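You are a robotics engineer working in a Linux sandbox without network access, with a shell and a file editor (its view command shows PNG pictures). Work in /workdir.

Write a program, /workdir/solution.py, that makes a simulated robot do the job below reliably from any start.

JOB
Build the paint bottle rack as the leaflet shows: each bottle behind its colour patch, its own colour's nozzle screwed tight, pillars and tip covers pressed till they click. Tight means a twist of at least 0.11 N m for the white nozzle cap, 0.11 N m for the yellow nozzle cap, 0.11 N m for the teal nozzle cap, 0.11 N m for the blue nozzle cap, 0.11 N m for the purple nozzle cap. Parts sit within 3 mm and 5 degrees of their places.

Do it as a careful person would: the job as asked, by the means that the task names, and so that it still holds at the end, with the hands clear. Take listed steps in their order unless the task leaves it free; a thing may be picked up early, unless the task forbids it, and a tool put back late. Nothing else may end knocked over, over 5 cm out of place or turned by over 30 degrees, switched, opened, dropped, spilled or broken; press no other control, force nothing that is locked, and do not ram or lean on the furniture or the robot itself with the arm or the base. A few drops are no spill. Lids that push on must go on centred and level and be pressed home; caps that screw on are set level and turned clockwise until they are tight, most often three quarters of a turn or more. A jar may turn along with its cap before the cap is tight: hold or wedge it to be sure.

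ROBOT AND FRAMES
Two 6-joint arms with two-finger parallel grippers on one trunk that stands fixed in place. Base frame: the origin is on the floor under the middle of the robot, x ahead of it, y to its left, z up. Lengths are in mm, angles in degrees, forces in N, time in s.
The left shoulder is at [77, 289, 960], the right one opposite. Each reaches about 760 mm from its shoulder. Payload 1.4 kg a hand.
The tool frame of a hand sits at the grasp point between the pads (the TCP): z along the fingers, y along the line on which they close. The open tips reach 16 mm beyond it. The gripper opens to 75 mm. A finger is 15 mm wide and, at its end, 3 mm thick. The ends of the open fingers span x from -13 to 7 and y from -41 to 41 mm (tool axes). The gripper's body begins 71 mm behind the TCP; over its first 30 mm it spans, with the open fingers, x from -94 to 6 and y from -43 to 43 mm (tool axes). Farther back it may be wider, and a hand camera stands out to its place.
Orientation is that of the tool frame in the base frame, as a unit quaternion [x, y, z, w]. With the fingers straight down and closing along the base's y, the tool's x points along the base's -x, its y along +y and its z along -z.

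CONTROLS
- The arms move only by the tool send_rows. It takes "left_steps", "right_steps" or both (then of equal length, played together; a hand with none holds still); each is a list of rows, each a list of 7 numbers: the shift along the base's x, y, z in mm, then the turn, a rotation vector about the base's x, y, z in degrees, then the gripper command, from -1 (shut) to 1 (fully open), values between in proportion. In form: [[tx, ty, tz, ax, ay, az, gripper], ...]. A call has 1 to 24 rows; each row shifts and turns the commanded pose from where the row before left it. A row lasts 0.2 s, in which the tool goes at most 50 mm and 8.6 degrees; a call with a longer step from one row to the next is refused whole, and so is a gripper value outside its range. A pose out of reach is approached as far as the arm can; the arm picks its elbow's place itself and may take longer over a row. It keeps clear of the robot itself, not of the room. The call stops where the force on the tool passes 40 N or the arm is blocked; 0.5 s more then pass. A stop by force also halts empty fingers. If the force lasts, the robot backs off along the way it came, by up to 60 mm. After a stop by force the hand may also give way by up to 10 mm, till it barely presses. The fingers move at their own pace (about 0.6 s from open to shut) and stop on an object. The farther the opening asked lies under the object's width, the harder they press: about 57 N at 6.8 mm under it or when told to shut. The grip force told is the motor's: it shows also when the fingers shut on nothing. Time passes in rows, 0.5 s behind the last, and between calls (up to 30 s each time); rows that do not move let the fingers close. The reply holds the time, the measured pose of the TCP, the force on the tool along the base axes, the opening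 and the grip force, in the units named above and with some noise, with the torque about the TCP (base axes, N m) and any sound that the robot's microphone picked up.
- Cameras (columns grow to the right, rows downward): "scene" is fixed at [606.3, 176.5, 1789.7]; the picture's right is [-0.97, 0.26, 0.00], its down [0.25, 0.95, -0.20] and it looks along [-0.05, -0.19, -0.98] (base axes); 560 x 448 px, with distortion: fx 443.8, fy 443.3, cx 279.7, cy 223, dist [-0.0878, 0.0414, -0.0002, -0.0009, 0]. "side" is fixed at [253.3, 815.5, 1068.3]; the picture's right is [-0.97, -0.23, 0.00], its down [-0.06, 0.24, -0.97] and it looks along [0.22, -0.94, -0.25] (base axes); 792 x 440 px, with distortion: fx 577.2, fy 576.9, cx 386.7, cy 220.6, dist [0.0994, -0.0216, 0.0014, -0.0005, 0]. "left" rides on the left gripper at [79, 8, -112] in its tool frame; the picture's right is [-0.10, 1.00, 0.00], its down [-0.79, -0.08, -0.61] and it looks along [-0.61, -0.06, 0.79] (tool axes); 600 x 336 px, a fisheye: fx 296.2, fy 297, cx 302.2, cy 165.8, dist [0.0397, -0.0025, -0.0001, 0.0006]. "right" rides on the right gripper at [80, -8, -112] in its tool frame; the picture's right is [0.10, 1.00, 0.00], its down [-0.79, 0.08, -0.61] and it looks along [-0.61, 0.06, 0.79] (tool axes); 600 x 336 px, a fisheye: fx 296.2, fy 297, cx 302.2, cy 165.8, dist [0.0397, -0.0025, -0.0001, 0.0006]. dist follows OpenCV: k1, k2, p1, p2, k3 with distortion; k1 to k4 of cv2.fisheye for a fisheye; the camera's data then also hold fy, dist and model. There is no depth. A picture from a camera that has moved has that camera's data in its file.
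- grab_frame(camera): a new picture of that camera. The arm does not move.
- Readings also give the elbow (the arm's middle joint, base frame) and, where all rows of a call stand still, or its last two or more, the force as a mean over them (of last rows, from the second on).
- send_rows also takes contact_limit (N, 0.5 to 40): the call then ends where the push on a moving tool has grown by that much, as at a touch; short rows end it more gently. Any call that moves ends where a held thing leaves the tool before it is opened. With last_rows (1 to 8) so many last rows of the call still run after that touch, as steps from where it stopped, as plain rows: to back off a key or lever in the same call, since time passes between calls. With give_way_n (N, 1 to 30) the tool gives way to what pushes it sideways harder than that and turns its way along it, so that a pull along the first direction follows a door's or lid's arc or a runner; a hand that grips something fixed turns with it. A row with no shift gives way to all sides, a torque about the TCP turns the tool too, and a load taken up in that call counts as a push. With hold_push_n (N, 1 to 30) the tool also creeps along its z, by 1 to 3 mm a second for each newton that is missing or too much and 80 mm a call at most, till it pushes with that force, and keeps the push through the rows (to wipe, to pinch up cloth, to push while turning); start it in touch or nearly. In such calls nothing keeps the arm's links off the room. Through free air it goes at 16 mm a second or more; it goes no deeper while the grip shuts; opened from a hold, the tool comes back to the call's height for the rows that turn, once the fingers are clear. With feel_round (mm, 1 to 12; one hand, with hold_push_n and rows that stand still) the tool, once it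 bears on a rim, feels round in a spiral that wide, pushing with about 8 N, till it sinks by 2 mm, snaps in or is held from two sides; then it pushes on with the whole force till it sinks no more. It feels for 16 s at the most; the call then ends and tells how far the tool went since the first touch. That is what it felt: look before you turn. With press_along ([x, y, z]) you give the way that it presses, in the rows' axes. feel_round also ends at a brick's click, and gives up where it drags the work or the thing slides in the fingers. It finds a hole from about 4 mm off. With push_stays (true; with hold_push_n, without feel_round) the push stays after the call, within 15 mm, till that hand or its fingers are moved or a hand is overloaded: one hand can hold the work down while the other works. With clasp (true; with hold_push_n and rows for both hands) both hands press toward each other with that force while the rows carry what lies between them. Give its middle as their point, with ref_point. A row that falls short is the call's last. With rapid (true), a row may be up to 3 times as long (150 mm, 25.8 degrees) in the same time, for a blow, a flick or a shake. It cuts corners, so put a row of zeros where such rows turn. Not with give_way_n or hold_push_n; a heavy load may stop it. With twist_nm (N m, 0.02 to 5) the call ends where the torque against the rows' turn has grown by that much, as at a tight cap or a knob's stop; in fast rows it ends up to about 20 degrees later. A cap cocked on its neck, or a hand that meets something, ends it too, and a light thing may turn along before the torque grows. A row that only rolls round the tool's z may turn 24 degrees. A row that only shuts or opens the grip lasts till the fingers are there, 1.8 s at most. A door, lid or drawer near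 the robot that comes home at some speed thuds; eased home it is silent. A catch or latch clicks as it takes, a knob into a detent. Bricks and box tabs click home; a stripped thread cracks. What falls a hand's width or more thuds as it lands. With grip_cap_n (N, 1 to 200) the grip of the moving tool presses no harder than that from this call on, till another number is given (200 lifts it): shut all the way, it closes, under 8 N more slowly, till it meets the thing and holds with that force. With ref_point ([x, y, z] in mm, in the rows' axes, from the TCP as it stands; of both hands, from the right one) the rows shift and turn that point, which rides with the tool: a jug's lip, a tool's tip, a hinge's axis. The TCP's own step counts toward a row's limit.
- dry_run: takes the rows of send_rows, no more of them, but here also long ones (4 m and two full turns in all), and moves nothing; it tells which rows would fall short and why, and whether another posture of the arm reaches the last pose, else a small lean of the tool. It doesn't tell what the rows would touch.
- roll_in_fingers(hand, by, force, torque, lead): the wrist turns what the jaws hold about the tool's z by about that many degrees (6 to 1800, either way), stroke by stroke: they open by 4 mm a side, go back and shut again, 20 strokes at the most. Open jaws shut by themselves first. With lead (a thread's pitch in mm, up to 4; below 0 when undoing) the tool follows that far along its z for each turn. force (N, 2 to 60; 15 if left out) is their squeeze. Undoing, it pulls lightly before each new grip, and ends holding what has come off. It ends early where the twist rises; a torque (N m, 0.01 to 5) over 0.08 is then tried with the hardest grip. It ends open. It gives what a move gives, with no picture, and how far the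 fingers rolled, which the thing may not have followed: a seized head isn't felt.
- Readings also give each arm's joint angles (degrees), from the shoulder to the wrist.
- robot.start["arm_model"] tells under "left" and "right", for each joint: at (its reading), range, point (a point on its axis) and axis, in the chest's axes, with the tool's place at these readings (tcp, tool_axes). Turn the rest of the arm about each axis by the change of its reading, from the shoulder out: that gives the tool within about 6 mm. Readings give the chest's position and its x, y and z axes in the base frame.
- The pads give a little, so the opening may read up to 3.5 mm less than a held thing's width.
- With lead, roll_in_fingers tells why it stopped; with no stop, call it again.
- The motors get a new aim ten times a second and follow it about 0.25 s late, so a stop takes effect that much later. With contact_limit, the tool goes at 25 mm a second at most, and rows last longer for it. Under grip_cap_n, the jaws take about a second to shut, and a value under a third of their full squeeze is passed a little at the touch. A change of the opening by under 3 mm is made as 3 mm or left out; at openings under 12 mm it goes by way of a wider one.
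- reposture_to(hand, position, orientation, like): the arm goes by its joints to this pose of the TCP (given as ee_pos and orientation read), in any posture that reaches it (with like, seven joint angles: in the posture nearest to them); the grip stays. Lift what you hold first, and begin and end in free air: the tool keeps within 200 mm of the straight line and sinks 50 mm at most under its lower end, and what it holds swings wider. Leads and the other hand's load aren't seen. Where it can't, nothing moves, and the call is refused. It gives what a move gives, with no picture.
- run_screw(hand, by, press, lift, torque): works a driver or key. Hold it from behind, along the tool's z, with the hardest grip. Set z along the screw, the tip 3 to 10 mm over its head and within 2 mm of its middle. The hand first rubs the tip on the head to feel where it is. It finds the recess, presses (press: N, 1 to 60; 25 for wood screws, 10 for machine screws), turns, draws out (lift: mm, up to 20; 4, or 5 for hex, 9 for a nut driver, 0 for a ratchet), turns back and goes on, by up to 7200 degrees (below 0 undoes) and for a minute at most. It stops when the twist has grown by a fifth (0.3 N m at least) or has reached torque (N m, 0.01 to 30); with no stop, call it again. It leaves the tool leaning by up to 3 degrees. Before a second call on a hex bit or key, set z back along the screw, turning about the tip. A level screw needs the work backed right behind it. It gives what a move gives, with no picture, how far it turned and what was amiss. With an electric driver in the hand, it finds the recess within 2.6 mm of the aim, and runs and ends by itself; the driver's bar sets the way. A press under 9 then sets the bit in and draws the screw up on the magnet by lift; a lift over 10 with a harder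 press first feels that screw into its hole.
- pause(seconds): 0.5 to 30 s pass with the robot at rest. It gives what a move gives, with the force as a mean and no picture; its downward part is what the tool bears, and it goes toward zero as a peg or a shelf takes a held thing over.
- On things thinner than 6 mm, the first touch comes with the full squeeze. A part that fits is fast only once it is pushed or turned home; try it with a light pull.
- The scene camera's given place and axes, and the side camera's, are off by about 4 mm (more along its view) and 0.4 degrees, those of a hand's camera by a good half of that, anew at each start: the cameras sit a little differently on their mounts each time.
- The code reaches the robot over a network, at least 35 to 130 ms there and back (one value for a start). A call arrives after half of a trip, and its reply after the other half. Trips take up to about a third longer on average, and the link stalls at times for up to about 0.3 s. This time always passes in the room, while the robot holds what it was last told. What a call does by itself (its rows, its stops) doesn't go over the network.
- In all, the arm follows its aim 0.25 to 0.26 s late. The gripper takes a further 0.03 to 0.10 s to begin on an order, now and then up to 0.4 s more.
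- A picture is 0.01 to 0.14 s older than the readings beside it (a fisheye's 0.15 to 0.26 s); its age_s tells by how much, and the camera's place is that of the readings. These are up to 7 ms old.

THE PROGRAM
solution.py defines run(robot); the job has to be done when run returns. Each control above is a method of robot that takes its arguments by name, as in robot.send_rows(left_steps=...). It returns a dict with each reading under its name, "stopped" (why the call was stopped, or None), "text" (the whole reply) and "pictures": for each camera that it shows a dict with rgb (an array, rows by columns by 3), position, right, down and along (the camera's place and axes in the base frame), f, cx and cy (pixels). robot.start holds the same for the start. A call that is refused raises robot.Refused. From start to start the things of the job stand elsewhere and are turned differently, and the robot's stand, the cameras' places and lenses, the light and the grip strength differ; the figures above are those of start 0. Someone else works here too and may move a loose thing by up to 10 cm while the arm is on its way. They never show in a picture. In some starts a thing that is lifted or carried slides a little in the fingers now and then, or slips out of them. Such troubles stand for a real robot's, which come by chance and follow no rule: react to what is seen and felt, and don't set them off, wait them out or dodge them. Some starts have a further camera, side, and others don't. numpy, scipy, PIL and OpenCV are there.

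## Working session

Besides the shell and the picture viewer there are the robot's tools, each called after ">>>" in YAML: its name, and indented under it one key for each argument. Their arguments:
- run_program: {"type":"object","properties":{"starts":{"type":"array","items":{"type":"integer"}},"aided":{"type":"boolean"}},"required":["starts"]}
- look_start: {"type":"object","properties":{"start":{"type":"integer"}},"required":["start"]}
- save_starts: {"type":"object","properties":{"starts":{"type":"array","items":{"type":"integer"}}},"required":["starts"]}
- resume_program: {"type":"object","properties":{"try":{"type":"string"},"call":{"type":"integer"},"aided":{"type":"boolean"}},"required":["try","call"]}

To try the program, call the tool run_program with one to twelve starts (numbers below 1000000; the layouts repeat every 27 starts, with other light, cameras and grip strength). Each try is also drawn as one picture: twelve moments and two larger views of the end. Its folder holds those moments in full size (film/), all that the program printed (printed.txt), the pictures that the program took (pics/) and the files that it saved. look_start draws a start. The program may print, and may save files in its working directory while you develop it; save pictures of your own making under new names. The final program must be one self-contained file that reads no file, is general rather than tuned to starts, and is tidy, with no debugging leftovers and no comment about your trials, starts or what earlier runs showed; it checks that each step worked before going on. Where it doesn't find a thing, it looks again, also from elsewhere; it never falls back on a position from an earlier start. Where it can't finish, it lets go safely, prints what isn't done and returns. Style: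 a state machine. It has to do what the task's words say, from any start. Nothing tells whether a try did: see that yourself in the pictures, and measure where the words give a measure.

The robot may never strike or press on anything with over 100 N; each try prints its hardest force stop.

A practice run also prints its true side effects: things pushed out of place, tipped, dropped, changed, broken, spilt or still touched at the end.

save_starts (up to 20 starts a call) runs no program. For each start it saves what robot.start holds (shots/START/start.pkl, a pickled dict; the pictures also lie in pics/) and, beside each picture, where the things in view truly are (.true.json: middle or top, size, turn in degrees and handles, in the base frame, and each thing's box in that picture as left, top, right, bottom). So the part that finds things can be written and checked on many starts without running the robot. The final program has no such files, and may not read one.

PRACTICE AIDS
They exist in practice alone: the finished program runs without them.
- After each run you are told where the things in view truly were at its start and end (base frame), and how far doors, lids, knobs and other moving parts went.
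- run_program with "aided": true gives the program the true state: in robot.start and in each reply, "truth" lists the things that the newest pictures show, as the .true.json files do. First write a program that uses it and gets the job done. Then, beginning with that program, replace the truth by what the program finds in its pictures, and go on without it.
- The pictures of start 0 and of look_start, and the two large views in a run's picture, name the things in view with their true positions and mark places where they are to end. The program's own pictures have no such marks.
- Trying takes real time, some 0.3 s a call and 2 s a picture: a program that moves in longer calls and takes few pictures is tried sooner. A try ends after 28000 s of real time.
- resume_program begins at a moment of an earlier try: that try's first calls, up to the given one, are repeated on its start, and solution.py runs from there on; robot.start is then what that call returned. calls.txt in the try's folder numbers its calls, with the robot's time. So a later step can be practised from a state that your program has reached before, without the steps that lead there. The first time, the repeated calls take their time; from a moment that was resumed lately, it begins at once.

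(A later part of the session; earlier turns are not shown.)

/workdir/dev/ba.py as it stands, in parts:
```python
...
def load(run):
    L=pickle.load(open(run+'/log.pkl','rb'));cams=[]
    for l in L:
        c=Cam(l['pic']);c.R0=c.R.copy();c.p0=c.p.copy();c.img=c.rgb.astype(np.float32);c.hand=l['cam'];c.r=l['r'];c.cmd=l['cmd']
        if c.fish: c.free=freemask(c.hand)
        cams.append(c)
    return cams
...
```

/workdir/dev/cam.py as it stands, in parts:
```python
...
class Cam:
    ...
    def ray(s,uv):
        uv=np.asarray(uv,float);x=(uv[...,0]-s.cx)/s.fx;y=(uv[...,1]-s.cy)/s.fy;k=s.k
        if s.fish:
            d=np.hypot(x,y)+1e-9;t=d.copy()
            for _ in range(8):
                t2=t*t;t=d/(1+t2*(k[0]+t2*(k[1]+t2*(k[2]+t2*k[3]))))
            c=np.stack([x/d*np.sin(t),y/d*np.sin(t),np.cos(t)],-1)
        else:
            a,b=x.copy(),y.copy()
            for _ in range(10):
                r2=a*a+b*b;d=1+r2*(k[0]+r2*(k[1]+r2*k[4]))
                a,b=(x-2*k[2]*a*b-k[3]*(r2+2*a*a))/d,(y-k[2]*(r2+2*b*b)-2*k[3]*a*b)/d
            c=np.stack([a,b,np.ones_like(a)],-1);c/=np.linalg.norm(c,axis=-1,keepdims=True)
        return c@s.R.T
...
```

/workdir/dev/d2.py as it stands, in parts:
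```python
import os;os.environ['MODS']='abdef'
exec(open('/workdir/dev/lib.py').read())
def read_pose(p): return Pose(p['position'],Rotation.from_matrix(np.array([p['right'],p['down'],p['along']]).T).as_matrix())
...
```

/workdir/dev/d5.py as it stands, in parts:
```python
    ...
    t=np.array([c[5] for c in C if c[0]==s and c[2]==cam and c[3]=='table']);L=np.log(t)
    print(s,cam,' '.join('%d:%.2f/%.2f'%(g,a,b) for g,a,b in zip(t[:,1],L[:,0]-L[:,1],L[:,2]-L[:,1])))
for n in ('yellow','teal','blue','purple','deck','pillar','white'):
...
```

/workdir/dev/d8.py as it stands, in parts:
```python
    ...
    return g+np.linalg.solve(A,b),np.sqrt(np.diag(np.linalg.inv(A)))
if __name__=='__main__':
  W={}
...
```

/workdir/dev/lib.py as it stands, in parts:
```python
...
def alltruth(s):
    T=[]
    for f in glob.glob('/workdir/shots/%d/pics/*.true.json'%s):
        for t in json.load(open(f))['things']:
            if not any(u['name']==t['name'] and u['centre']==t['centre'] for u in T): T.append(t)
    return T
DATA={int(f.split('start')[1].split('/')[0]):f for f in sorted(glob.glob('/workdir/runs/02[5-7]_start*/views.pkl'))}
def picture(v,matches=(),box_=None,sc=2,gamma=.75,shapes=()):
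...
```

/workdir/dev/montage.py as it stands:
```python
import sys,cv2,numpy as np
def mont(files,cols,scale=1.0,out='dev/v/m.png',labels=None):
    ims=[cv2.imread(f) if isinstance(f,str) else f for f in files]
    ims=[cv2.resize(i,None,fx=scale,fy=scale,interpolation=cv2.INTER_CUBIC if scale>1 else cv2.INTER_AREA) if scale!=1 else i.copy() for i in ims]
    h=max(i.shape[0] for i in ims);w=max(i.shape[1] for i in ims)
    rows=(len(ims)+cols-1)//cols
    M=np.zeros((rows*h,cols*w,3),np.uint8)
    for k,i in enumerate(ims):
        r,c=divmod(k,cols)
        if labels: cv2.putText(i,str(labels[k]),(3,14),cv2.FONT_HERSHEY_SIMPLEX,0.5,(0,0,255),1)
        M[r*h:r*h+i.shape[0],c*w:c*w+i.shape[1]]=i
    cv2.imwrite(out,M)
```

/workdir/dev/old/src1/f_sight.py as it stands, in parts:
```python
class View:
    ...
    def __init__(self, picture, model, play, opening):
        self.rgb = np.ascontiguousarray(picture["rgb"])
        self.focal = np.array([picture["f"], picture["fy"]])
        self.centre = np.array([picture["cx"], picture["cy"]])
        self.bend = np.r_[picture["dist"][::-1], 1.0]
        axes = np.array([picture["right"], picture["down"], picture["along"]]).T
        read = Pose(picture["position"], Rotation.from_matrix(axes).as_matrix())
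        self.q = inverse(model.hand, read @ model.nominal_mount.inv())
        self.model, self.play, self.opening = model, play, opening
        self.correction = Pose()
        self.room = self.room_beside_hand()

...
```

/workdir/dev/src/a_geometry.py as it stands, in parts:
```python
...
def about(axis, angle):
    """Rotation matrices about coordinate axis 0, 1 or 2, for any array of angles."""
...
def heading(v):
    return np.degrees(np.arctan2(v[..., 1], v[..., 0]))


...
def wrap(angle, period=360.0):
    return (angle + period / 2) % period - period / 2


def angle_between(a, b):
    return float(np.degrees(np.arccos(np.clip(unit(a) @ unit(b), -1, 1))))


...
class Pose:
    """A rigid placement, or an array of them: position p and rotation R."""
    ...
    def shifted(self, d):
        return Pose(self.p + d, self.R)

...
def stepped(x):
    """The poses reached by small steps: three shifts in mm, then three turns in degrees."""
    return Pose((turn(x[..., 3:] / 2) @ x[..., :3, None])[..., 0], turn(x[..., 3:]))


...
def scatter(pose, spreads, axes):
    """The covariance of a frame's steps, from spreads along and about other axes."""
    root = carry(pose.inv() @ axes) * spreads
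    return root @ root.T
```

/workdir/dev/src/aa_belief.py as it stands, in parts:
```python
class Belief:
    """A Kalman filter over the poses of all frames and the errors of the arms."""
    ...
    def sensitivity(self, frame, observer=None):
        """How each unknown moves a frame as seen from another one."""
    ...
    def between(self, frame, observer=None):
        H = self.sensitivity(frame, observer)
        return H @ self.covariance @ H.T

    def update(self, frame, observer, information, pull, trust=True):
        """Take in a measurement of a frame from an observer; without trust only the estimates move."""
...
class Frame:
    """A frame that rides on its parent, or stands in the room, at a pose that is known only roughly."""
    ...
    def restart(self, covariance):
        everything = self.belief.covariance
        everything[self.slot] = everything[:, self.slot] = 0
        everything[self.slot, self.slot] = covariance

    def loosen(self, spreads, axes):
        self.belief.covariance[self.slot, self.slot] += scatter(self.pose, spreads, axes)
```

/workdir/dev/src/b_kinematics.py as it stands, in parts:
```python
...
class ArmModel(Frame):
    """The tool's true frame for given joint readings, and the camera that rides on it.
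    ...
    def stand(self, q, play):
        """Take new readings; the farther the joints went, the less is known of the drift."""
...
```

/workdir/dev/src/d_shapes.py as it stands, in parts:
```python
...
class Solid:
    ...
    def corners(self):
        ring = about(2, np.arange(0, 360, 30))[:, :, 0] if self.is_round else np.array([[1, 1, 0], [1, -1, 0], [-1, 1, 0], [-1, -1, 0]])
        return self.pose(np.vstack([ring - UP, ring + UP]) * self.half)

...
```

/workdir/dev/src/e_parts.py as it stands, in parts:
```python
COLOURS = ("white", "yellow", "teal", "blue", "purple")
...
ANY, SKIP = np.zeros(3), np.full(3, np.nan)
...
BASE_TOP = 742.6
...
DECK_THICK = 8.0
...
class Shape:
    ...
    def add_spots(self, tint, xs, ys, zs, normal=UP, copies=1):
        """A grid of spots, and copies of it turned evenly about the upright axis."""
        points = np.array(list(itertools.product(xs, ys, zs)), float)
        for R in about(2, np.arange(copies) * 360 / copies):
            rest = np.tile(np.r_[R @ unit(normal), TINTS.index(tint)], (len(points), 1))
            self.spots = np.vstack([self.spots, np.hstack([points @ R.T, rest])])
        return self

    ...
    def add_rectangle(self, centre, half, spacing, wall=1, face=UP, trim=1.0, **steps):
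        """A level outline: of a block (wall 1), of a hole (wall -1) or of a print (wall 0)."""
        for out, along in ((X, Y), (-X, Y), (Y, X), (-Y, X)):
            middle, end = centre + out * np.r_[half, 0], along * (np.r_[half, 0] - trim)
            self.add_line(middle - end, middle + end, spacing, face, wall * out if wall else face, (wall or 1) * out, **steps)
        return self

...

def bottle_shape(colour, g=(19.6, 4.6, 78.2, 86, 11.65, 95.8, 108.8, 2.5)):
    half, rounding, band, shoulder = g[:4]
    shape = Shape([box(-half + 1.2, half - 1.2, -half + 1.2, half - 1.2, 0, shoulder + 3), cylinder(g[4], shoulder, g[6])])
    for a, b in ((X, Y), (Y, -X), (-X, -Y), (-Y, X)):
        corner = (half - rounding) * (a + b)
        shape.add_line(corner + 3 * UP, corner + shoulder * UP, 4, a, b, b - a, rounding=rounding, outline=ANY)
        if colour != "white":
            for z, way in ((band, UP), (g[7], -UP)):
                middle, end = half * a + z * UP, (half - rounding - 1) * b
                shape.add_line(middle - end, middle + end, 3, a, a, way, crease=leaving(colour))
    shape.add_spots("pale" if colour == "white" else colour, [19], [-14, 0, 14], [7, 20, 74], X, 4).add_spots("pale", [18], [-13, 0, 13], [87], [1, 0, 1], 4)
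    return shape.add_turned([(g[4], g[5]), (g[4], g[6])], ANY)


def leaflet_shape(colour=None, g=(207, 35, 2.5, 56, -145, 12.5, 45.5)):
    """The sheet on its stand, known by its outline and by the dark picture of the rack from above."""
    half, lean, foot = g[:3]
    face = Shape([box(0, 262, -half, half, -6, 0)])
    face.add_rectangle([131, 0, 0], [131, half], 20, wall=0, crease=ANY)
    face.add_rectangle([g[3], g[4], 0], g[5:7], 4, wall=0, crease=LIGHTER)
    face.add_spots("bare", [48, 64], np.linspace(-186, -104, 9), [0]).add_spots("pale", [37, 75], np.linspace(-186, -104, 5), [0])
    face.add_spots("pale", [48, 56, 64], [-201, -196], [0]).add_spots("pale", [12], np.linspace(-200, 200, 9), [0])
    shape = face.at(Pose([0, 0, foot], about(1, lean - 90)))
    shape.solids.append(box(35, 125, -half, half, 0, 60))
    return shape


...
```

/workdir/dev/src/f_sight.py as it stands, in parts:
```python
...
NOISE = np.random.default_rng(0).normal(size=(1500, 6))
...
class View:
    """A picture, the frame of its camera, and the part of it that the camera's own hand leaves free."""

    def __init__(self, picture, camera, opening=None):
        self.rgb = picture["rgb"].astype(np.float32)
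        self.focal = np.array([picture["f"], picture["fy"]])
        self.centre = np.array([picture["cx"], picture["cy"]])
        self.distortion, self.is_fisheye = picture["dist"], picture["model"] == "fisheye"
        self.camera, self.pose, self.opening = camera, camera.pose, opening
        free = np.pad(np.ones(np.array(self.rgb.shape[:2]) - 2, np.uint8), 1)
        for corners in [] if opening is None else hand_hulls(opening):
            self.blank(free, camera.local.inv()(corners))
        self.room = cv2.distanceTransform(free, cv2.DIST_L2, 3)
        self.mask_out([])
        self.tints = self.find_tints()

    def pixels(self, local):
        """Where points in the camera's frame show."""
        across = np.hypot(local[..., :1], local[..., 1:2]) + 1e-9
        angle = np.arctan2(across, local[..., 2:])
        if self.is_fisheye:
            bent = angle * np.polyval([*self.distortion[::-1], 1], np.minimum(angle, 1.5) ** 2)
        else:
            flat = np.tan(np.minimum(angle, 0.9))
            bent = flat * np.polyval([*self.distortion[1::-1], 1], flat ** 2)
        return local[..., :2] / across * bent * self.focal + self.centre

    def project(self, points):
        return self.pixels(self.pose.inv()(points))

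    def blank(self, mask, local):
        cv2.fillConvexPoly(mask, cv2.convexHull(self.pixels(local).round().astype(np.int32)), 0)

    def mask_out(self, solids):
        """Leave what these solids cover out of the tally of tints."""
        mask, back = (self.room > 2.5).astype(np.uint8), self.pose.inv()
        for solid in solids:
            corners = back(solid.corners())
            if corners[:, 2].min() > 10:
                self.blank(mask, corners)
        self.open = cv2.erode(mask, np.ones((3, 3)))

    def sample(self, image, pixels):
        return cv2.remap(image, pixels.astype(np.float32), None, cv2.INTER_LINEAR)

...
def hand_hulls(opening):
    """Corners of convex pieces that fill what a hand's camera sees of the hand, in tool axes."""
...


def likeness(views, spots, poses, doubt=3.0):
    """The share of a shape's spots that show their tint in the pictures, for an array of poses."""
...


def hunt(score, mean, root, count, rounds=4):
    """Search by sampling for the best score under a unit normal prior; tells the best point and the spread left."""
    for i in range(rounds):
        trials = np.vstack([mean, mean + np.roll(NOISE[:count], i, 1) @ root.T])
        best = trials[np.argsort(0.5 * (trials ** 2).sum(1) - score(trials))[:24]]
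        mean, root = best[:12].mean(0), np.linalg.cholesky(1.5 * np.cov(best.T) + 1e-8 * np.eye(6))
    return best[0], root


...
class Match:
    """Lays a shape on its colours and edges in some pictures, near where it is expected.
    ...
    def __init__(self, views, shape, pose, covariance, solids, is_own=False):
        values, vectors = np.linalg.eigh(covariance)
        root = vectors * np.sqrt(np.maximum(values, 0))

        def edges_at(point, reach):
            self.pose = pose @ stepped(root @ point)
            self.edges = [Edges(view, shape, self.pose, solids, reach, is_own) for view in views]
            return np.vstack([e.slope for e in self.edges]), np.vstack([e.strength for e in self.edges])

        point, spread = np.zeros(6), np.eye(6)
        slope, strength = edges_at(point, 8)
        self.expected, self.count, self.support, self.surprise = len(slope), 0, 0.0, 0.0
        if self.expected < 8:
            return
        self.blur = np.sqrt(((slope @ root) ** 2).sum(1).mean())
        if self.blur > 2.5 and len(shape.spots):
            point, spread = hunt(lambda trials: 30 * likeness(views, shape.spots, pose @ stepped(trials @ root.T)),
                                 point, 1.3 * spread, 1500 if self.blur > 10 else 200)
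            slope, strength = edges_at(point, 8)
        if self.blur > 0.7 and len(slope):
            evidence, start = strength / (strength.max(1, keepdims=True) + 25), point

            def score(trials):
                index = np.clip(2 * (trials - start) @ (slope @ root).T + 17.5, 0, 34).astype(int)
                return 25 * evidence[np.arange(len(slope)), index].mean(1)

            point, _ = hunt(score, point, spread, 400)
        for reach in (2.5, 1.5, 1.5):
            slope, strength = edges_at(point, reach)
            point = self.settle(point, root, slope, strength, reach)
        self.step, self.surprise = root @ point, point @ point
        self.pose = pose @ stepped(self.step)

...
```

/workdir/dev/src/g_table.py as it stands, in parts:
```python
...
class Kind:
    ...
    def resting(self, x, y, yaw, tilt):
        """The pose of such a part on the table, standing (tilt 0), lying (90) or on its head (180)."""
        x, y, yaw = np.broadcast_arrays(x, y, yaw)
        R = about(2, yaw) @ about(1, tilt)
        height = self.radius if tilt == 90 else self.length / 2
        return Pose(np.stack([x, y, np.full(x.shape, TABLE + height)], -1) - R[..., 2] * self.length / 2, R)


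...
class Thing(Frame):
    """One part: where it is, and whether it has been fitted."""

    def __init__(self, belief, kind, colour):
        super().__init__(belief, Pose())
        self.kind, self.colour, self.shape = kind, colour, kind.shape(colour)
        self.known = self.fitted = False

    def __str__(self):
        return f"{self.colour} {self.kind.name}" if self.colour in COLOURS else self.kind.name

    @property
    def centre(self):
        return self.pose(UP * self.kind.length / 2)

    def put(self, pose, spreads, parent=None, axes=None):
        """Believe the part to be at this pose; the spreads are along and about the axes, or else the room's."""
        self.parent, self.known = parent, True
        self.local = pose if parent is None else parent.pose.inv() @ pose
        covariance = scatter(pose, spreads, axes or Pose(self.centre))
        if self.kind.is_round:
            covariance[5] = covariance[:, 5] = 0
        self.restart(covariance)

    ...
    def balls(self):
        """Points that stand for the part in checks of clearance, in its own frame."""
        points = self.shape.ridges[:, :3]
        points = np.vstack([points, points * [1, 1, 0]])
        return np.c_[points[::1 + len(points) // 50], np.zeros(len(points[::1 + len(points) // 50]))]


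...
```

```bash
cd /workdir; python - <<'E'
p='dev/src/aa_belief.py';s=open(p).read()
s=s.replace('''    def loosen(self, spreads, axes):''','''    def take_after(self, source, parent=None):
        """Take over the present pose of a frame, with all that is known of it, and ride on the parent from now on."""
        H, everything = self.belief.sensitivity(source, parent), self.belief.covariance
        self.local, self.parent = source.pose if parent is None else parent.pose.inv() @ source.pose, parent
        shared = H @ everything
        everything[self.slot], everything[:, self.slot] = shared, shared.T
        everything[self.slot, self.slot] = shared @ H.T

    def loosen(self, spreads, axes):''')
open(p,'w').write(s)

p='dev/src/f_sight.py';s=open(p).read()
s=s.replace('''    """A picture, the frame of its camera, and the part of it that the camera's own hand leaves free."""

    def __init__(self, picture, camera, opening=None):''','''    """A picture, the frame from which it was taken, and the part of it that the arms leave free."""

    def __init__(self, picture, frame, arms=(), hulls=()):''')
s=s.replace('''        self.camera, self.pose, self.opening = camera, camera.pose, opening
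''','''        self.frame, self.arms = frame, list(arms)
''')
s=s.replace('''        for corners in [] if opening is None else hand_hulls(opening):
            self.blank(free, camera.local.inv()(corners))
''','''        for corners in hulls:
            self.blank(free, corners)
''')
s=s.replace('''    def pixels(self, local):''','''    @property
    def pose(self):
        return self.frame.pose

    def pixels(self, local):''')
s=s.replace("        for solid in solids:\n            corners = back(solid.corners())","        for solid in solids + self.arms:\n            corners = back(solid.corners())")
s=s.replace("            for solid in solids:\n                offset","            for solid in solids + self.arms:\n                offset")
open(p,'w').write(s)

p='dev/src/e_parts.py';s=open(p).read()
s=s.replace("g=(207, 35, 2.5, 56, -145, 12.5, 45.5)","g=(206.6, 35.2, 3.9, 56.4, -146.3, 12.1, 45.6)")
s=s.replace('''    shape = face.at(''','''    face.add_spots("bare", [12, 24, 36], [-213, 213], [0]).add_spots("pale", [24, 36], [-201, 201], [0])
    shape = face.at(''')
open(p,'w').write(s)
E
cat > dev/src/g_kinds.py <<'E'
TIP = np.array([1.25, 0.0, 11.0])
PITCH_STEP = 7.5


class Kind:
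    """A sort of part: its shape and size, the turn after which it looks the same (0 if round), and how it may rest."""

    def __init__(self, name, shape, radius, length, period, tilts=(0,), level=TABLE):
        self.name, self.shape, self.radius, self.length = name, shape, radius, length
        self.period, self.tilts, self.level = period, tilts, level

    def resting(self, x, y, yaw, tilt):
        """The pose of such a part on the table, standing (tilt 0), lying (90) or on its head (180)."""
        x, y, yaw = np.broadcast_arrays(x, y, yaw)
        R = about(2, yaw) @ about(1, tilt)
        height = self.radius if tilt == 90 else self.length / 2
        return Pose(np.stack([x, y, np.full(x.shape, self.level + height)], -1) - R[..., 2] * self.length / 2, R)


BASE = Kind("base", base_shape, 48.0, 0.0, 360, level=BASE_TOP)
LEAFLET = Kind("leaflet", leaflet_shape, 60.0, 0.0, 360)
DECK = Kind("deck", deck_shape, 8.7, DECK_THICK, 180, level=TABLE + 14)
PILLAR = Kind("pillar", pillar_shape, 8.85, 53.8, 0, (0, 90))
BOTTLE = Kind("bottle", bottle_shape, 19.6, 108.8, 90, (0, 90))
CAP = Kind("cap", cap_shape, 15.3, 42.5, 0, (0, 90))
COVER = Kind("cover", cover_shape, 6.7, 19.2, 0, (0, 90, 180))
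RESTING = np.array([1, 1, 0.02, 0.02, 0.02, 2.5])


class Thing(Frame):
    """One part: where it is, and whether it has been fitted."""

    def __init__(self, belief, kind, colour):
        super().__init__(belief, Pose())
        self.kind, self.colour, self.shape = kind, colour, kind.shape(colour)
        self.known = self.fitted = False
        self.misses = 0

    def __str__(self):
        return f"{self.colour} {self.kind.name}" if self.colour in COLOURS else self.kind.name

    @property
    def centre(self):
        return self.pose(UP * self.kind.length / 2)

    def put(self, pose, spreads, parent=None, axes=None):
        """Believe the part to be at this pose; the spreads are along and about the axes, or else the room's."""
        self.parent, self.known, self.misses = parent, True, 0
        self.local = pose if parent is None else parent.pose.inv() @ pose
        self.restart(0)
        self.loosen(spreads, axes)

    def loosen(self, spreads, axes=None):
        super().loosen(spreads, axes or Pose(self.centre))

    def solids(self):
        pose = self.pose
        return [solid.at(pose) for solid in self.shape.solids]

    def balls(self):
        """Points that stand for the part in checks of clearance, in its own frame."""
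        points = np.vstack([solid.corners() for solid in self.shape.solids])
        return np.c_[points, np.zeros(len(points))]
E
cat > dev/src/gg_table.py <<'E'
TRUNK = box(-200, 140, -420, 420, 0, 900)
SEARCH_AREA = np.mgrid[200:860:4, -500:500:4].astype(float)


def lattice(*axes):
    return [g.ravel() for g in np.meshgrid(*axes, indexing="ij")]


class Table:
    """Everything known about the things on the table, and the recent pictures of them."""

    def __init__(self, belief):
        self.belief = belief
        self.base, self.leaflet, self.deck = Thing(belief, BASE, "pale"), Thing(belief, LEAFLET, "pale"), Thing(belief, DECK, "wood")
        self.things = [self.base, self.leaflet, self.deck]
        for kind, colours in ((BOTTLE, COLOURS[::-1]), (PILLAR, ["dark"] * 4), (CAP, COLOURS[::-1]), (COVER, COLOURS[::-1])):
            self.things += [Thing(belief, kind, colour) for colour in colours]
        self.deck_rest = []
        self.views = []
        self.viewpoints = itertools.cycle([Frame(belief, Pose()) for _ in range(16)])

    def of(self, kind, colour=None):
        return [thing for thing in self.things if thing.kind is kind and colour in (None, thing.colour)]

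    def solids(self, *without):
        return [solid for thing in self.things if thing.known and thing not in without for solid in thing.solids()]

    def add_view(self, picture, camera, arms, hulls=()):
        frame = next(self.viewpoints)
        frame.take_after(camera)
        self.views = [view for view in self.views if view.frame is not frame] + [View(picture, frame, arms, hulls)]
        return self.views[-1]

    def measure(self, thing, view, solids=None):
        """Take in what a picture shows of a known part; tells whether it is there, or None if the picture cannot tell."""
        solids = self.solids(thing) if solids is None else solids
        for attempt in range(3):
            match = Match([view], thing.shape, thing.pose, self.belief.between(thing, view.frame), solids)
            if match.expected < 12:
                return None
            if match.support < 0.55 or match.count < 10 or match.surprise > 25:
                return False if match.support < 0.4 else None
            settled = match.blur < 6 or attempt == 2 or np.linalg.norm(match.step[3:]) < 0.7
            self.belief.update(thing, view.frame, match.information, match.pull, settled)
            if settled:
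                return True

    def observe(self, view):
        """Measure all known parts in a picture, the large ones first."""
        solids = {thing: thing.solids() for thing in self.things if thing.known}
        view.shows = {}
        for thing in solids:
            if thing is not self.leaflet:
                view.shows[thing] = self.measure(thing, view, [s for other in solids if other is not thing for s in solids[other]])

    def peaks(self, thing, views):
        """Places on the table over which the pictures show a part's colour, with less of it round about."""
        kind, score = thing.kind, -1.0
        tint = int(thing.shape.spots[0, 6])
        for height in {min(kind.radius, kind.length / 2), kind.length / 2}:
            points = np.stack([*SEARCH_AREA, np.full(SEARCH_AREA[0].shape, TABLE + height)], -1)
            tinted, shown = 0.0, 0.6
            for view in views:
                at = view.project(points)
                tinted, shown = tinted + view.sample(view.tints[tint] * view.open, at) / 255, shown + view.sample(view.open, at)
            middle, around = (cv2.GaussianBlur(tinted / shown, (0, 0), kind.radius * share) for share in (0.1, 0.45))
            score = np.maximum(score, middle - around)
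        for _ in range(5):
            spot = SEARCH_AREA.reshape(2, -1)[:, score.argmax()]
            if score.max() < 0.06:
                break
            score[np.hypot(*(SEARCH_AREA - spot[:, None, None])) < 8 + kind.radius] = 0
            yield spot

    def guesses(self, thing, views):
        """Arrays of poses in which a part may rest; the likeliest of each array is worth a closer match."""
        kind = thing.kind
        if kind is LEAFLET:
            yield self.base.pose @ Pose([0, 0, TABLE - BASE_TOP]) @ Pose(-TABLE * UP) @ kind.resting(*lattice(range(55, 115, 5), range(-140, 141, 4), range(-6, 7, 2)), 0)
        elif kind in (BASE, DECK):
            yield kind.resting(*lattice(range(200, 760, 6), range(-220, 221, 12), range(-12, 13, 4)), 0)
        else:
            offsets = np.linspace(-1, 1, 5) * kind.length / 5
            for x, y in self.peaks(thing, views):
                for tilt in kind.tilts:
                    for yaws in np.arange(0, 360, 15).reshape(2, -1) if tilt == 90 else [np.arange(0, kind.period + 1, 15)]:
                        yield kind.resting(*lattice(x + offsets, y + offsets, yaws), tilt)

    def search(self, thing):
        """Look for a part in the recent pictures; tells whether it was found."""
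        solids = self.solids(thing)
        for view in self.views:
            view.mask_out(solids)
        tried = []
        for poses in self.guesses(thing, self.views):
            views = self.best_views(poses.p.mean(0), thing, solids)
            scores = likeness(views, thing.shape.spots, poses)
            tried.append((scores.max(), poses[scores.argmax()], views))
        found = []
        for score, pose, views in sorted(tried, key=lambda entry: -entry[0])[:6]:
            if score > 0.3:
                middle = Pose(pose(UP * thing.kind.length / 2))
                covariance = scatter(pose, RESTING * (1.5 + thing.kind.length / 25), middle)
                match = Match(views, thing.shape, pose, covariance, solids)
                alike = likeness(views, thing.shape.spots, match.pose[None])[0]
                found.append((match.count / (match.expected + 6), alike, match.pose, views))
        self.found = found
        if not found:
            return False
        support, alike, pose, views = max(found, key=lambda entry: entry[0] + entry[1] / 2)
        if support < 0.5 or alike < 0.3:
            return False
        thing.put(pose, RESTING * 2)
        for view in views:
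            self.measure(thing, view, solids)
        return True

    def best_views(self, point, thing, solids):
        """Up to six recent pictures that show a place from near by."""
        def worth(view):
            at = view.project(point + 12 * NOISE[:20, :3] * [1, 1, 0.3])
            return view.sample(view.open, at[None]).mean() * view.focal[0] / np.linalg.norm(view.pose.p - point)

        return sorted(self.views, key=worth)[-6:]
E
git mv 2>/dev/null; mv dev/src/g_table.py dev/old/g_table2.py
cat > dev/f1.py <<'E'
import os;os.environ['MODS']='abdefg'
exec(open('/workdir/dev/lib.py').read())
def read_pose(p): return Pose(p['position'],Rotation.from_matrix(np.array([p['right'],p['down'],p['along']]).T).as_matrix())
KN={'pillar':PILLAR,'deck':DECK,'bottle':BOTTLE,'cap':CAP,'cover':COVER}
def tpose(t):
    k=KN[t['name'].split()[-1]];c=t['centre']
    return (k,'wood',Pose([c[0],c[1],734],about(2,wrap(t['yaw']+90,180)))) if k is DECK else (k,'dark' if k is PILLAR else t['name'].split()[0],k.resting(c[0],c[1],t['yaw'],t['tilt']))
def survey(s,idx=(1,2,5,6,9,10,11,12,13,14,15,18,19,23,27)):
    D=pickle.load(open(DATA[s],'rb'));bel=Belief();M={h:ArmModel(bel,h) for h in SIDE};T=Table(bel)
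    scene=Frame(bel,read_pose(D[0]['pic']),None,[3,3,5,.35,.35,.35])
    for i in idx:
        d=D[min(i,len(D)-1)]
        if d['cam']=='scene': v=T.add_view(d['pic'],scene,[])
        else:
            m=M[d['cam']];a=d['arms'][d['cam']];m.stand(a['q'],a['play']);v=T.add_view(d['pic'],m.camera,[],[m.camera.local.inv()(c) for c in hand_hulls(75)])
        if not T.base.known:
            P=next(T.guesses(T.base,[v]));T.base.put(P[likeness([v],T.base.shape.spots,P,8).argmax()],RESTING*[30,30,0,0,0,2])
            m=Match([v],T.base.shape,T.base.pose,scatter(T.base.pose,[6,6,20,3,3,2],T.base.pose),[]);bel.update(T.base,v.frame,m.information,m.pull,False)
        T.observe(v)
    return bel,M,T
def check(s,T,t):
    L=[tpose(u) for u in alltruth(s)];L=[p for k,c,p in L if k is t.kind and c==t.colour]
    if not L: return ''
    p=min(L,key=lambda p:np.linalg.norm(p.p-t.pose.p));d=np.linalg.norm(p.p-t.pose.p);a=angle_between(p.R[:,2],t.pose.R[:,2])
    return '' if d<4 and a<10 else 'WRONG %.0f %.0f'%(d,a)
if __name__=='__main__':
  for s in map(int,sys.argv[1:]) if sys.argv[1:] else DATA:
    t0=time.time();bel,M,T=survey(s);t1=time.time();out=[]
    for t in T.things[1:]:
        ok=T.search(t);f=sorted(T.found,key=lambda e:-e[0]-e[1]/2);c=check(s,T,t) if ok else 'MISSING'
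        if c or f[0][0]<.68 or f[0][1]<.45 or os.environ.get('V'): out.append('%s %s %s'%(t,c,' '.join('%.2f/%.2f'%e[:2] for e in f[:3])))
    print(s,'%.0f+%.0fs'%(t1-t0,time.time()-t1),T.base.pose.inv()(T.leaflet.pose.p)[:2].round(),' | '.join(out),flush=True)
E
V=1 python dev/f1.py 0
```

```text
0 1+14s [79. 40.] leaflet  0.73/0.72 | deck WRONG 5 0 0.83/0.54 | purple bottle  0.71/0.61 0.49/0.62 0.43/0.61 | blue bottle MISSING 0.31/0.61 0.22/0.75 0.23/0.51 | teal bottle  0.61/0.52 0.61/0.52 0.35/0.52 | yellow bottle  0.84/0.79 0.80/0.77 0.80/0.77 | white bottle WRONG 6 0 0.50/0.87 0.46/0.84 0.52/0.70 | pillar WRONG 5 0 0.92/0.93 0.91/0.92 0.95/0.58 | pillar  0.91/0.92 0.89/0.70 0.95/0.57 | pillar WRONG 5 1 0.89/0.70 0.95/0.57 0.59/0.50 | pillar WRONG 5 0 0.96/0.62 0.97/0.57 0.61/0.48 | purple cap  0.95/0.99 0.94/0.98 0.33/0.79 | blue cap  0.81/0.96 0.81/0.96 0.37/0.90 | teal cap WRONG 6 0 0.92/0.99 0.92/0.99 0.43/0.74 | yellow cap WRONG 7 0 0.82/0.98 0.85/0.92 0.77/0.90 | white cap WRONG 7 3 0.81/0.87 0.27/0.91 0.27/0.83 | purple cover  0.98/0.98 0.93/0.98 0.72/0.95 | blue cover  0.97/0.97 0.94/0.93 0.81/0.93 | teal cover WRONG 5 0 0.98/0.98 0.79/0.97 0.56/0.90 | yellow cover WRONG 6 0 0.97/0.97 0.79/0.97 0.60/0.98 | white cover WRONG 353 90 0.54/0.90 0.43/0.90 0.40/0.87
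```

```bash
cd /workdir; python - <<'E'
p='dev/f1.py';s=open(p).read()
s=s.replace("d=np.linalg.norm(p.p-t.pose.p);","d=np.linalg.norm(p.p-t.pose.p-OFF[0]);\n    if t.kind is DECK: OFF[0]=p.p-t.pose.p;d=0\n    ").replace("def check(","OFF=[0]\ndef check(").replace("d<4 and","d<5 and")
open(p,'w').write(s)
E
cat > dev/f2.py <<'E'
exec(open('/workdir/dev/f1.py').read().rsplit("if __name__",1)[0])
s=int(sys.argv[1]);bel,M,T=survey(s);ims=[]
for t in T.things[1:]:
    ok=T.search(t)
    if str(t) in sys.argv[2:]:
        print(t,[(round(e[0],2),round(e[1],2),e[2](UP*t.kind.length/2).round(),e[2].R[:,2].round(1),round(heading(e[2].R[:,0]))) for e in T.found],[u['centre']+[u['yaw']] for u in alltruth(s) if u['name'].split()[0]==t.colour and t.kind.name in u['name']])
        e=max(T.found,key=lambda e:e[0]+e[1]/2)
        if os.environ.get('K'): e=T.found[int(os.environ['K'])]
        for v in e[3]:
            c=v.project(e[2](UP*t.kind.length/2));r=60 if t.kind is BOTTLE else 30;x,y=np.clip(c-r,0,np.array(v.rgb.shape[1::-1])-2*r).astype(int)
            ims.append(picture(v,box_=(x,y,2*r,2*r),sc=90/r,shapes=[(t.shape,e[2])]))
        if len(ims)>=6*len(sys.argv[2:]): break
mont(ims,6)
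E
python dev/f2.py 0 "blue bottle" "white bottle" "white cover"
```

```text
blue bottle [(0.31, np.float32(0.61), array([625., 241., 774.]), array([0., 0., 1.]), 75), (0.22, np.float32(0.75), array([636., 220., 740.]), array([ 0.9, -0.5, -0. ]), 167), (0.12, np.float32(0.57), array([ 492., -336.,  774.]), array([0., 0., 1.]), 29), (0.23, np.float32(0.51), array([630., 240., 740.]), array([ 1., -0., -0.]), 110), (0.15, np.float32(0.35), array([ 498., -348.,  740.]), array([ 0.5, -0.9, -0. ]), 49), (0.2, np.float32(0.32), array([567., 159., 774.]), array([-0.,  0.,  1.]), 67)] [[617.0, 241.0, 774.0, -90.0]]
white bottle [(0.5, np.float32(0.87), array([389., 243., 774.]), array([-0.,  0.,  1.]), 33), (0.46, np.float32(0.84), array([393., 254., 774.]), array([0., 0., 1.]), 29), (0.38, np.float32(0.87), array([389., 268., 740.]), array([ 0.3,  1. , -0. ]), -22), (0.36, np.float32(0.79), array([407., 274., 740.]), array([-0.4, -0.9,  0. ]), -74), (0.11, np.float32(0.79), array([ 832., -116.,  774.]), array([ 0., -0.,  1.]), 52), (0.52, np.float32(0.7), array([ 824., -122.,  740.]), array([-1., -0.,  0.]), -129)] [[388.0, 232.0, 774.0, -173.0]]
white cover [(0.54, np.float32(0.9), array([409., -61., 727.]), array([ 0.1, -1. , -0. ]), 100), (0.24, np.float32(0.79), array([415., -59., 727.]), array([-0.3,  1. ,  0. ]), 105), (0.43, np.float32(0.9), array([537.,  41., 730.]), array([-0.,  0., -1.]), 180), (0.4, np.float32(0.8), array([410., -67., 730.]), array([ 0.,  0., -1.]), -180), (0.39, np.float32(0.86), array([411., -62., 730.]), array([-0., -0.,  1.]), 0), (0.4, np.float32(0.87), array([ 549., -227.,  727.]), array([-0.8,  0.6, -0. ]), -32)] [[638.0, -320.0, 729.0, -123.0]]
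```

View /workdir/dev/v/m.png

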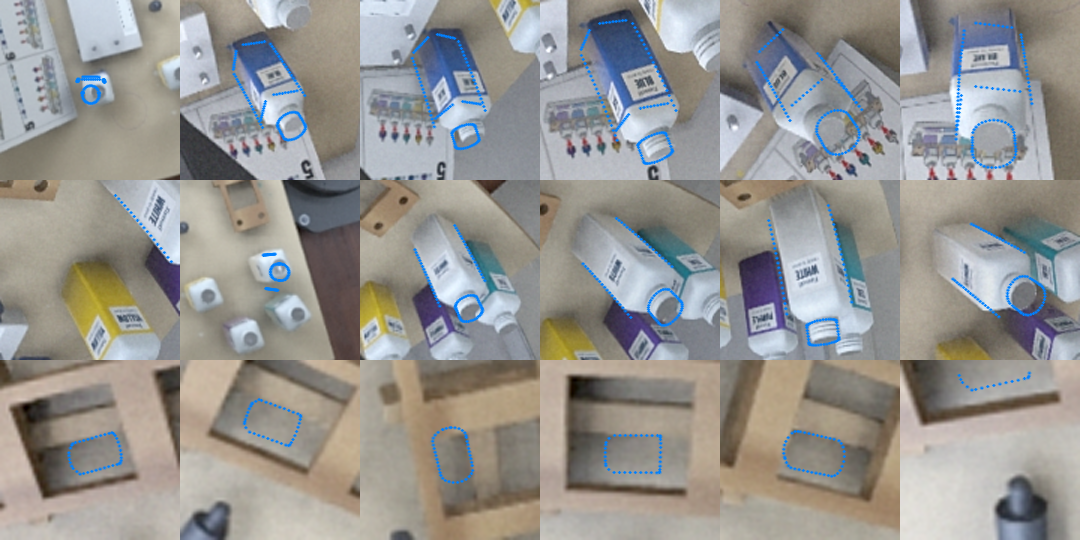

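```bash
cd /workdir; python - <<'E'
p='dev/src/f_sight.py';s=open(p).read()
s=s.replace('''        point, spread = np.zeros(6), np.eye(6)
''','''        point = np.zeros(6)
''')
s=s.replace('''            point, spread = hunt(lambda trials: 30 * likeness(views, shape.spots, pose @ stepped(trials @ root.T)),
                                 point, 1.3 * spread, 1500 if self.blur > 10 else 200)
''','''            point = hunt(lambda trials: 30 * likeness(views, shape.spots, pose @ stepped(trials @ root.T)),
                         point, 1.3 * np.eye(6), 1500 if self.blur > 10 else 150)
''')
s=s.replace('''            evidence, start = strength / (strength.max(1, keepdims=True) + 25), point
''','''            evidence, start, A = strength / (strength.max(1, keepdims=True) + 25), point, slope @ root
''')
s=s.replace("(trials - start) @ (slope @ root).T + 17.5","(trials - start) @ A.T + 17.5")
s=s.replace("            point, _ = hunt(score, point, spread, 400)","            point = hunt(score, point, np.linalg.cholesky(np.linalg.inv(np.eye(6) + A.T @ A / (9 * len(A)))), 400)")
s=s.replace('''under a unit normal prior; tells the best point and the spread left."""''','''under a unit normal prior."""''').replace("    return best[0], root\n","    return best[0]\n")
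open(p,'w').write(s)

p='dev/src/e_parts.py';s=open(p).read()
s=s.replace("g=(19.6, 4.6, 78.2, 86, 11.65, 95.8, 108.8, 2.5)","g=(19.6, 4.6, 78.2, 86, 11.65, 95.8, 108.8, 2.5, 1.5)")
s=s.replace('''    shape.add_spots("pale" if colour''','''    shape.add_rectangle(g[8] * UP, [half - g[8]] * 2, 3, face=-UP, trim=4, rounding=g[8], outline=ANY)
    shape.add_spots("pale" if colour''')
open(p,'w').write(s)

p='dev/src/gg_table.py';s=open(p).read()
s=s.replace('''        return [solid for thing in self.things if thing.known and thing not in without for solid in thing.solids()]''','''        return self.deck_rest + [solid for thing in self.things if thing.known and thing not in without for solid in thing.solids()]''')
i=s.index("    def guesses");j=s.index("    def best_views")
s=s[:i]+'''    def guesses(self, thing, views):
        """For each likely place of a part, some arrays of poses in which it may rest there."""
        kind = thing.kind
        if kind is LEAFLET:
            behind = kind.resting(*lattice(range(55, 115, 5), range(-140, 141, 4), range(-6, 7, 2)), 0)
            yield [self.base.pose.shifted(-BASE_TOP * UP) @ behind]
        elif kind in (BASE, DECK):
            yield [kind.resting(*lattice(range(200, 760, 6), range(-220, 221, 12), range(-12, 13, 4)), 0)]
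        else:
            offsets = np.linspace(-1, 1, 5) * kind.length / 6
            standing, lying = np.arange(0, max(kind.period, 1), 18)[:, None], np.arange(0, 360, 15).reshape(3, -1)
            for x, y in self.peaks(thing, views):
                yield [kind.resting(*lattice(x + offsets, y + offsets, yaws), tilt)
                       for tilt in kind.tilts for yaws in (lying if tilt == 90 else standing)]

    def candidates(self, thing, arrays, solids):
        """The likeliest poses at one place, matched closely: how well each fits, the pose, and the pictures used."""
        views = self.best_views(arrays[0].p.mean(0))
        scores = [likeness(views, thing.shape.spots, poses) for poses in arrays]
        for poses, score in zip(arrays, scores):
            if score.max() > max(0.3, 0.7 * max(map(max, scores))):
                pose = poses[score.argmax()]
                spreads = RESTING * (1.5 + thing.kind.length / 25)
                match = Match(views, thing.shape, pose, scatter(pose, spreads, Pose(pose(UP * thing.kind.length / 2))), solids)
                alike = likeness(views, thing.shape.spots, match.pose[None])[0]
                yield match.count / (match.expected + 6) + 0.5 * (alike - 0.8), match.pose, views

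    def search(self, thing):
        """Look for a part in the recent pictures; tells whether it was found."""
        solids = self.solids(thing)
        for view in self.views:
            view.mask_out(solids)
        found = [(0.5, None, [])]
        for arrays in self.guesses(thing, self.views):
            found = sorted(found + list(self.candidates(thing, arrays, solids)), key=lambda entry: -entry[0])
            if found[0][0] > 0.75:
                break
        self.found = found
        _, pose, views = found[0]
        if views:
            thing.put(pose, 2 * RESTING)
            for view in views:
                self.measure(thing, view, solids)
            if thing is self.deck and not self.deck_rest:
                self.deck_rest = [solid.at(thing.pose) for solid in DECK_REST]
        return thing.known

'''+s[j:]
s=s.replace("def best_views(self, point, thing, solids)","def best_views(self, point)").replace("for _ in range(5):\n            spot","for _ in range(8):\n            spot")
s=s.replace("SEARCH_AREA = ","DECK_REST = [box(-25, 25, -170, 170, -14, 0)] + [box(-42, 42, y - 12, y + 12, -14, 0) for y in (-93, 93)]\nSEARCH_AREA = ",1)
open(p,'w').write(s)
p='dev/f1.py';s=open(p).read()
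s=s.replace("P=next(T.guesses(T.base,[v]))","P=next(T.guesses(T.base,[v]))[0]").replace("f=sorted(T.found,key=lambda e:-e[0]-e[1]/2)","f=[e for e in T.found if e[2]]").replace("if c or f[0][0]<.68 or f[0][1]<.45 or","if c or f[0][0]<.65 or").replace("'%.2f/%.2f'%e[:2]","'%.2f'%e[0]")
open(p,'w').write(s)
p='dev/f2.py';s=open(p).read()
s=s.replace("ok=T.search(t)","ok=T.search(t);T.found=[(e[0],0,e[1],e[2]) for e in T.found if e[2]]").replace("for e in T.found],","for e in T.found[:4]],")
open(p,'w').write(s)
E
(python dev/f1.py 0 1 2 3 5 7 8 > /tmp/a.txt &  python dev/f1.py 10 11 13 17 20 25 > /tmp/b.txt; wait; cat /tmp/a.txt /tmp/b.txt)
```

```text
0 2+40s [79. 40.] purple bottle  0.59 0.59 0.59 | teal bottle MISSING 0.46 0.46 0.45
1 1+39s [76. 11.] leaflet  0.64 | deck MISSING 0.29 | purple bottle WRONG 8 0 0.83 0.77 0.27 | blue bottle WRONG 7 0 0.79 0.79 0.78 | teal bottle MISSING 0.23 0.17 0.14 | yellow bottle WRONG 8 0 0.84 0.84 0.83 | white bottle WRONG 6 0 0.86 0.85 0.85 | pillar WRONG 6 1 0.99 0.70 0.52 | pillar WRONG 44 180 0.77 0.76 0.71 | pillar WRONG 5 1 0.98 0.98 0.71 | teal cap WRONG 6 1 1.00 0.77 0.47 | yellow cap WRONG 6 0 0.86 0.28 0.13 | white cap WRONG 7 3 0.71 0.44 0.39 | yellow cover WRONG 6 0 1.03 0.90 0.64 | white cover WRONG 86 69 0.78 0.74 0.71
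2 1+44s [77. 70.] leaflet  0.58 | deck MISSING 0.32 | purple bottle MISSING 0.42 0.41 0.40 | blue bottle WRONG 10 0 0.52 0.52 0.52 | teal bottle MISSING 0.46 0.45 0.44 | yellow bottle WRONG 11 0 0.85 0.85 0.84 | white bottle WRONG 9 0 0.85 0.85 0.84 | pillar WRONG 10 0 0.88 | pillar WRONG 10 0 0.95 | pillar WRONG 10 1 0.86 0.86 0.66 | pillar WRONG 10 0 0.80 0.64 0.41 | teal cap WRONG 12 0 0.92 0.32 0.22 | yellow cap WRONG 10 2 0.79 0.79 0.24 | white cap WRONG 11 2 0.65 0.29 0.29 | teal cover WRONG 11 0 1.04 0.99 0.71 | yellow cover WRONG 12 0 0.94 0.83 0.39 | white cover WRONG 10 0 0.77 0.67 0.59
3 2+34s [82. 24.] purple bottle MISSING 0.47 0.46 0.44 | teal bottle MISSING 0.48 0.48 0.48 | yellow cover WRONG 20 180 0.90 0.84 0.83
5 2+39s [78. 89.] leaflet  0.57 | deck MISSING 0.36 | teal bottle MISSING 0.35 0.35 0.34 | white cap MISSING 0.29 0.26 0.26 | white cover WRONG 245 90 0.71 0.70 0.66
7 2+45s [ 76. -36.] leaflet  0.53 | deck MISSING 0.39 | purple bottle MISSING 0.29 0.26 0.23 | blue bottle WRONG 5 0 0.68 0.68 0.68 | teal bottle MISSING 0.46 0.39 0.39 | white cap MISSING 0.48 0.27 0.26 | white cover WRONG 316 90 0.54 0.53 0.53
8 2+51s [-581.   85.] leaflet MISSING 0.25 | deck MISSING 0.23 | purple bottle MISSING 0.48 0.47 0.47 | blue bottle MISSING 0.46 0.46 0.45 | teal bottle MISSING 0.40 0.40 0.39 | yellow bottle WRONG 8 0 0.57 0.57 0.57 | white bottle WRONG 10 0 0.72 0.72 0.72 | pillar WRONG 9 0 0.88 0.20 0.16 | pillar WRONG 8 1 0.80 0.43 0.40 | pillar WRONG 9 0 0.68 0.57 0.45 | pillar WRONG 35 180 0.57 0.30 0.09 | teal cap WRONG 8 1 0.86 0.51 0.49 | yellow cap WRONG 8 1 0.88 0.23 0.19 | white cap MISSING 0.21 0.19 0.17 | teal cover WRONG 8 0 0.99 0.88 0.80 | yellow cover WRONG 7 3 0.82 0.78 0.64 | white cover MISSING 0.40 0.31 0.29
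10 2+38s [ 85. -19.] leaflet  0.54 | deck  0.62 | purple bottle  0.58 0.58 0.58 | teal bottle MISSING 0.43 0.43 0.43 | pillar WRONG 42 180 0.76 0.59 0.34 | yellow cover WRONG 19 180 0.84 0.80 0.74
11 2+58s [ 85. -23.] leaflet  0.60 | deck MISSING 0.19 | purple bottle WRONG 6 0 0.54 0.53 0.53 | blue bottle WRONG 6 0 0.76 0.75 0.75 | teal bottle MISSING 0.36 0.25 0.25 | yellow bottle WRONG 5 0 0.73 0.72 0.72 | white bottle WRONG 6 0 0.69 0.69 0.69 | pillar WRONG 6 0 0.85 0.20 0.16 | pillar WRONG 7 0 0.83 0.22 | pillar WRONG 6 0 0.71 0.71 0.58 | pillar WRONG 6 1 0.71 0.58 0.51 | teal cap WRONG 7 0 1.03 1.03 0.51 | yellow cap WRONG 6 0 0.84 0.84 0.22 | white cap WRONG 8 3 0.63 0.45 0.25 | teal cover WRONG 7 1 1.05 1.04 1.00 | yellow cover WRONG 23 178 0.79 0.76 0.75 | white cover WRONG 7 0 0.65 0.65 0.60
13 2+51s [ 87. -85.] purple bottle  0.50 0.50 0.50 | yellow bottle  0.63 0.62 0.62 | white bottle  0.65 0.65 0.56 | white cap  0.64 0.40 0.37 | teal cover WRONG 19 179 1.04 1.04 0.90
17 2+43s [75. 10.] purple bottle  0.64 0.64 0.64 | blue bottle  0.64 0.63 0.63 | teal bottle MISSING 0.35 0.35 0.29 | pillar WRONG 43 180 0.68 0.41 0.41 | white cap  0.58 0.36 0.32 | white cover WRONG 179 90 0.62 0.58 0.55
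20 2+46s [-542.   81.] leaflet MISSING 0.28 | purple bottle MISSING 0.21 0.20 0.11 | blue bottle  0.54 0.53 0.53 | teal bottle MISSING 0.32 0.32 0.31 | yellow cover WRONG 19 180 0.88 0.87 0.61
25 2+49s [ 84. -23.] leaflet  0.59 | deck MISSING 0.04 | purple bottle WRONG 8 0 0.55 0.53 0.53 | blue bottle WRONG 8 0 0.50 0.49 0.48 | teal bottle MISSING 0.41 0.41 0.40 | yellow bottle WRONG 8 0 0.80 0.79 0.79 | white bottle WRONG 8 0 0.69 0.68 0.68 | pillar WRONG 10 0 0.84 | pillar WRONG 9 1 0.94 0.42 0.10 | pillar WRONG 11 0 0.79 0.16 0.13 | pillar WRONG 31 180 0.51 0.43 0.29 | teal cap WRONG 12 0 0.72 0.72 0.34 | yellow cap WRONG 10 0 0.80 0.13 | white cap WRONG 10 0 0.80 0.23 0.20 | teal cover WRONG 12 0 1.04 0.81 0.64 | yellow cover WRONG 23 180 0.79 0.78 0.65 | white cover WRONG 12 0 0.82 0.70 0.68
```

```bash
cd /workdir; cat > dev/f3.py <<'E'
exec(open('/workdir/dev/f1.py').read().rsplit("if __name__",1)[0])
ims=[]
for s in (1,2,25):
    bel,M,T=survey(s);t=T.deck;T.search(T.leaflet);T.search(t);e=[e for e in T.found if e[2]][0]
    tr=[u for u in alltruth(s) if 'deck' in u['name']][0];print(s,e[0],e[1].p,heading(e[1].R[:,0]),tr['centre'],tr['yaw'],[T.views.index(v) for v in e[2]])
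    v=e[2][-1];ims+=[picture(v,sc=1,shapes=[(t.shape,e[1])]),cv2.cvtColor(v.tints[6],cv2.COLOR_GRAY2BGR)]
mont(ims[::2]+ims[1::2],3,.6)
E
python dev/f3.py; python - <<'E'
import os;os.environ['MODS']='a'
exec(open('/workdir/dev/lib.py').read())
print([[round(wrap(u['yaw']+90,180)) for u in alltruth(s) if 'deck' in u['name']][:1] for s in range(27)])
E
```

```text
1 0.28745383 [274.17  -3.39 734.  ] -0.5261542645951309 [279.0, -17.0, 738.0] -91.0 [9, 10, 11, 12, 13, 14]
2 0.31605402 [443.47 139.42 734.  ] -0.3532334844064822 [443.0, 11.0, 738.0] -91.0 [9, 8, 7, 10, 1, 12]
25 0.03735651 [368.97 -98.16 734.  ] -1.9621449454381166 [379.0, -105.0, 738.0] -90.0 [9, 0, 11, 8, 3, 12]
[[3], [-1], [-1], [2], [3], [0], [0], [5], [-6], [1], [0], [0], [-2], [0], [4], [3], [-2], [-4], [-1], [-4], [0], [-6], [2], [6], [0], [0], [0]]
```

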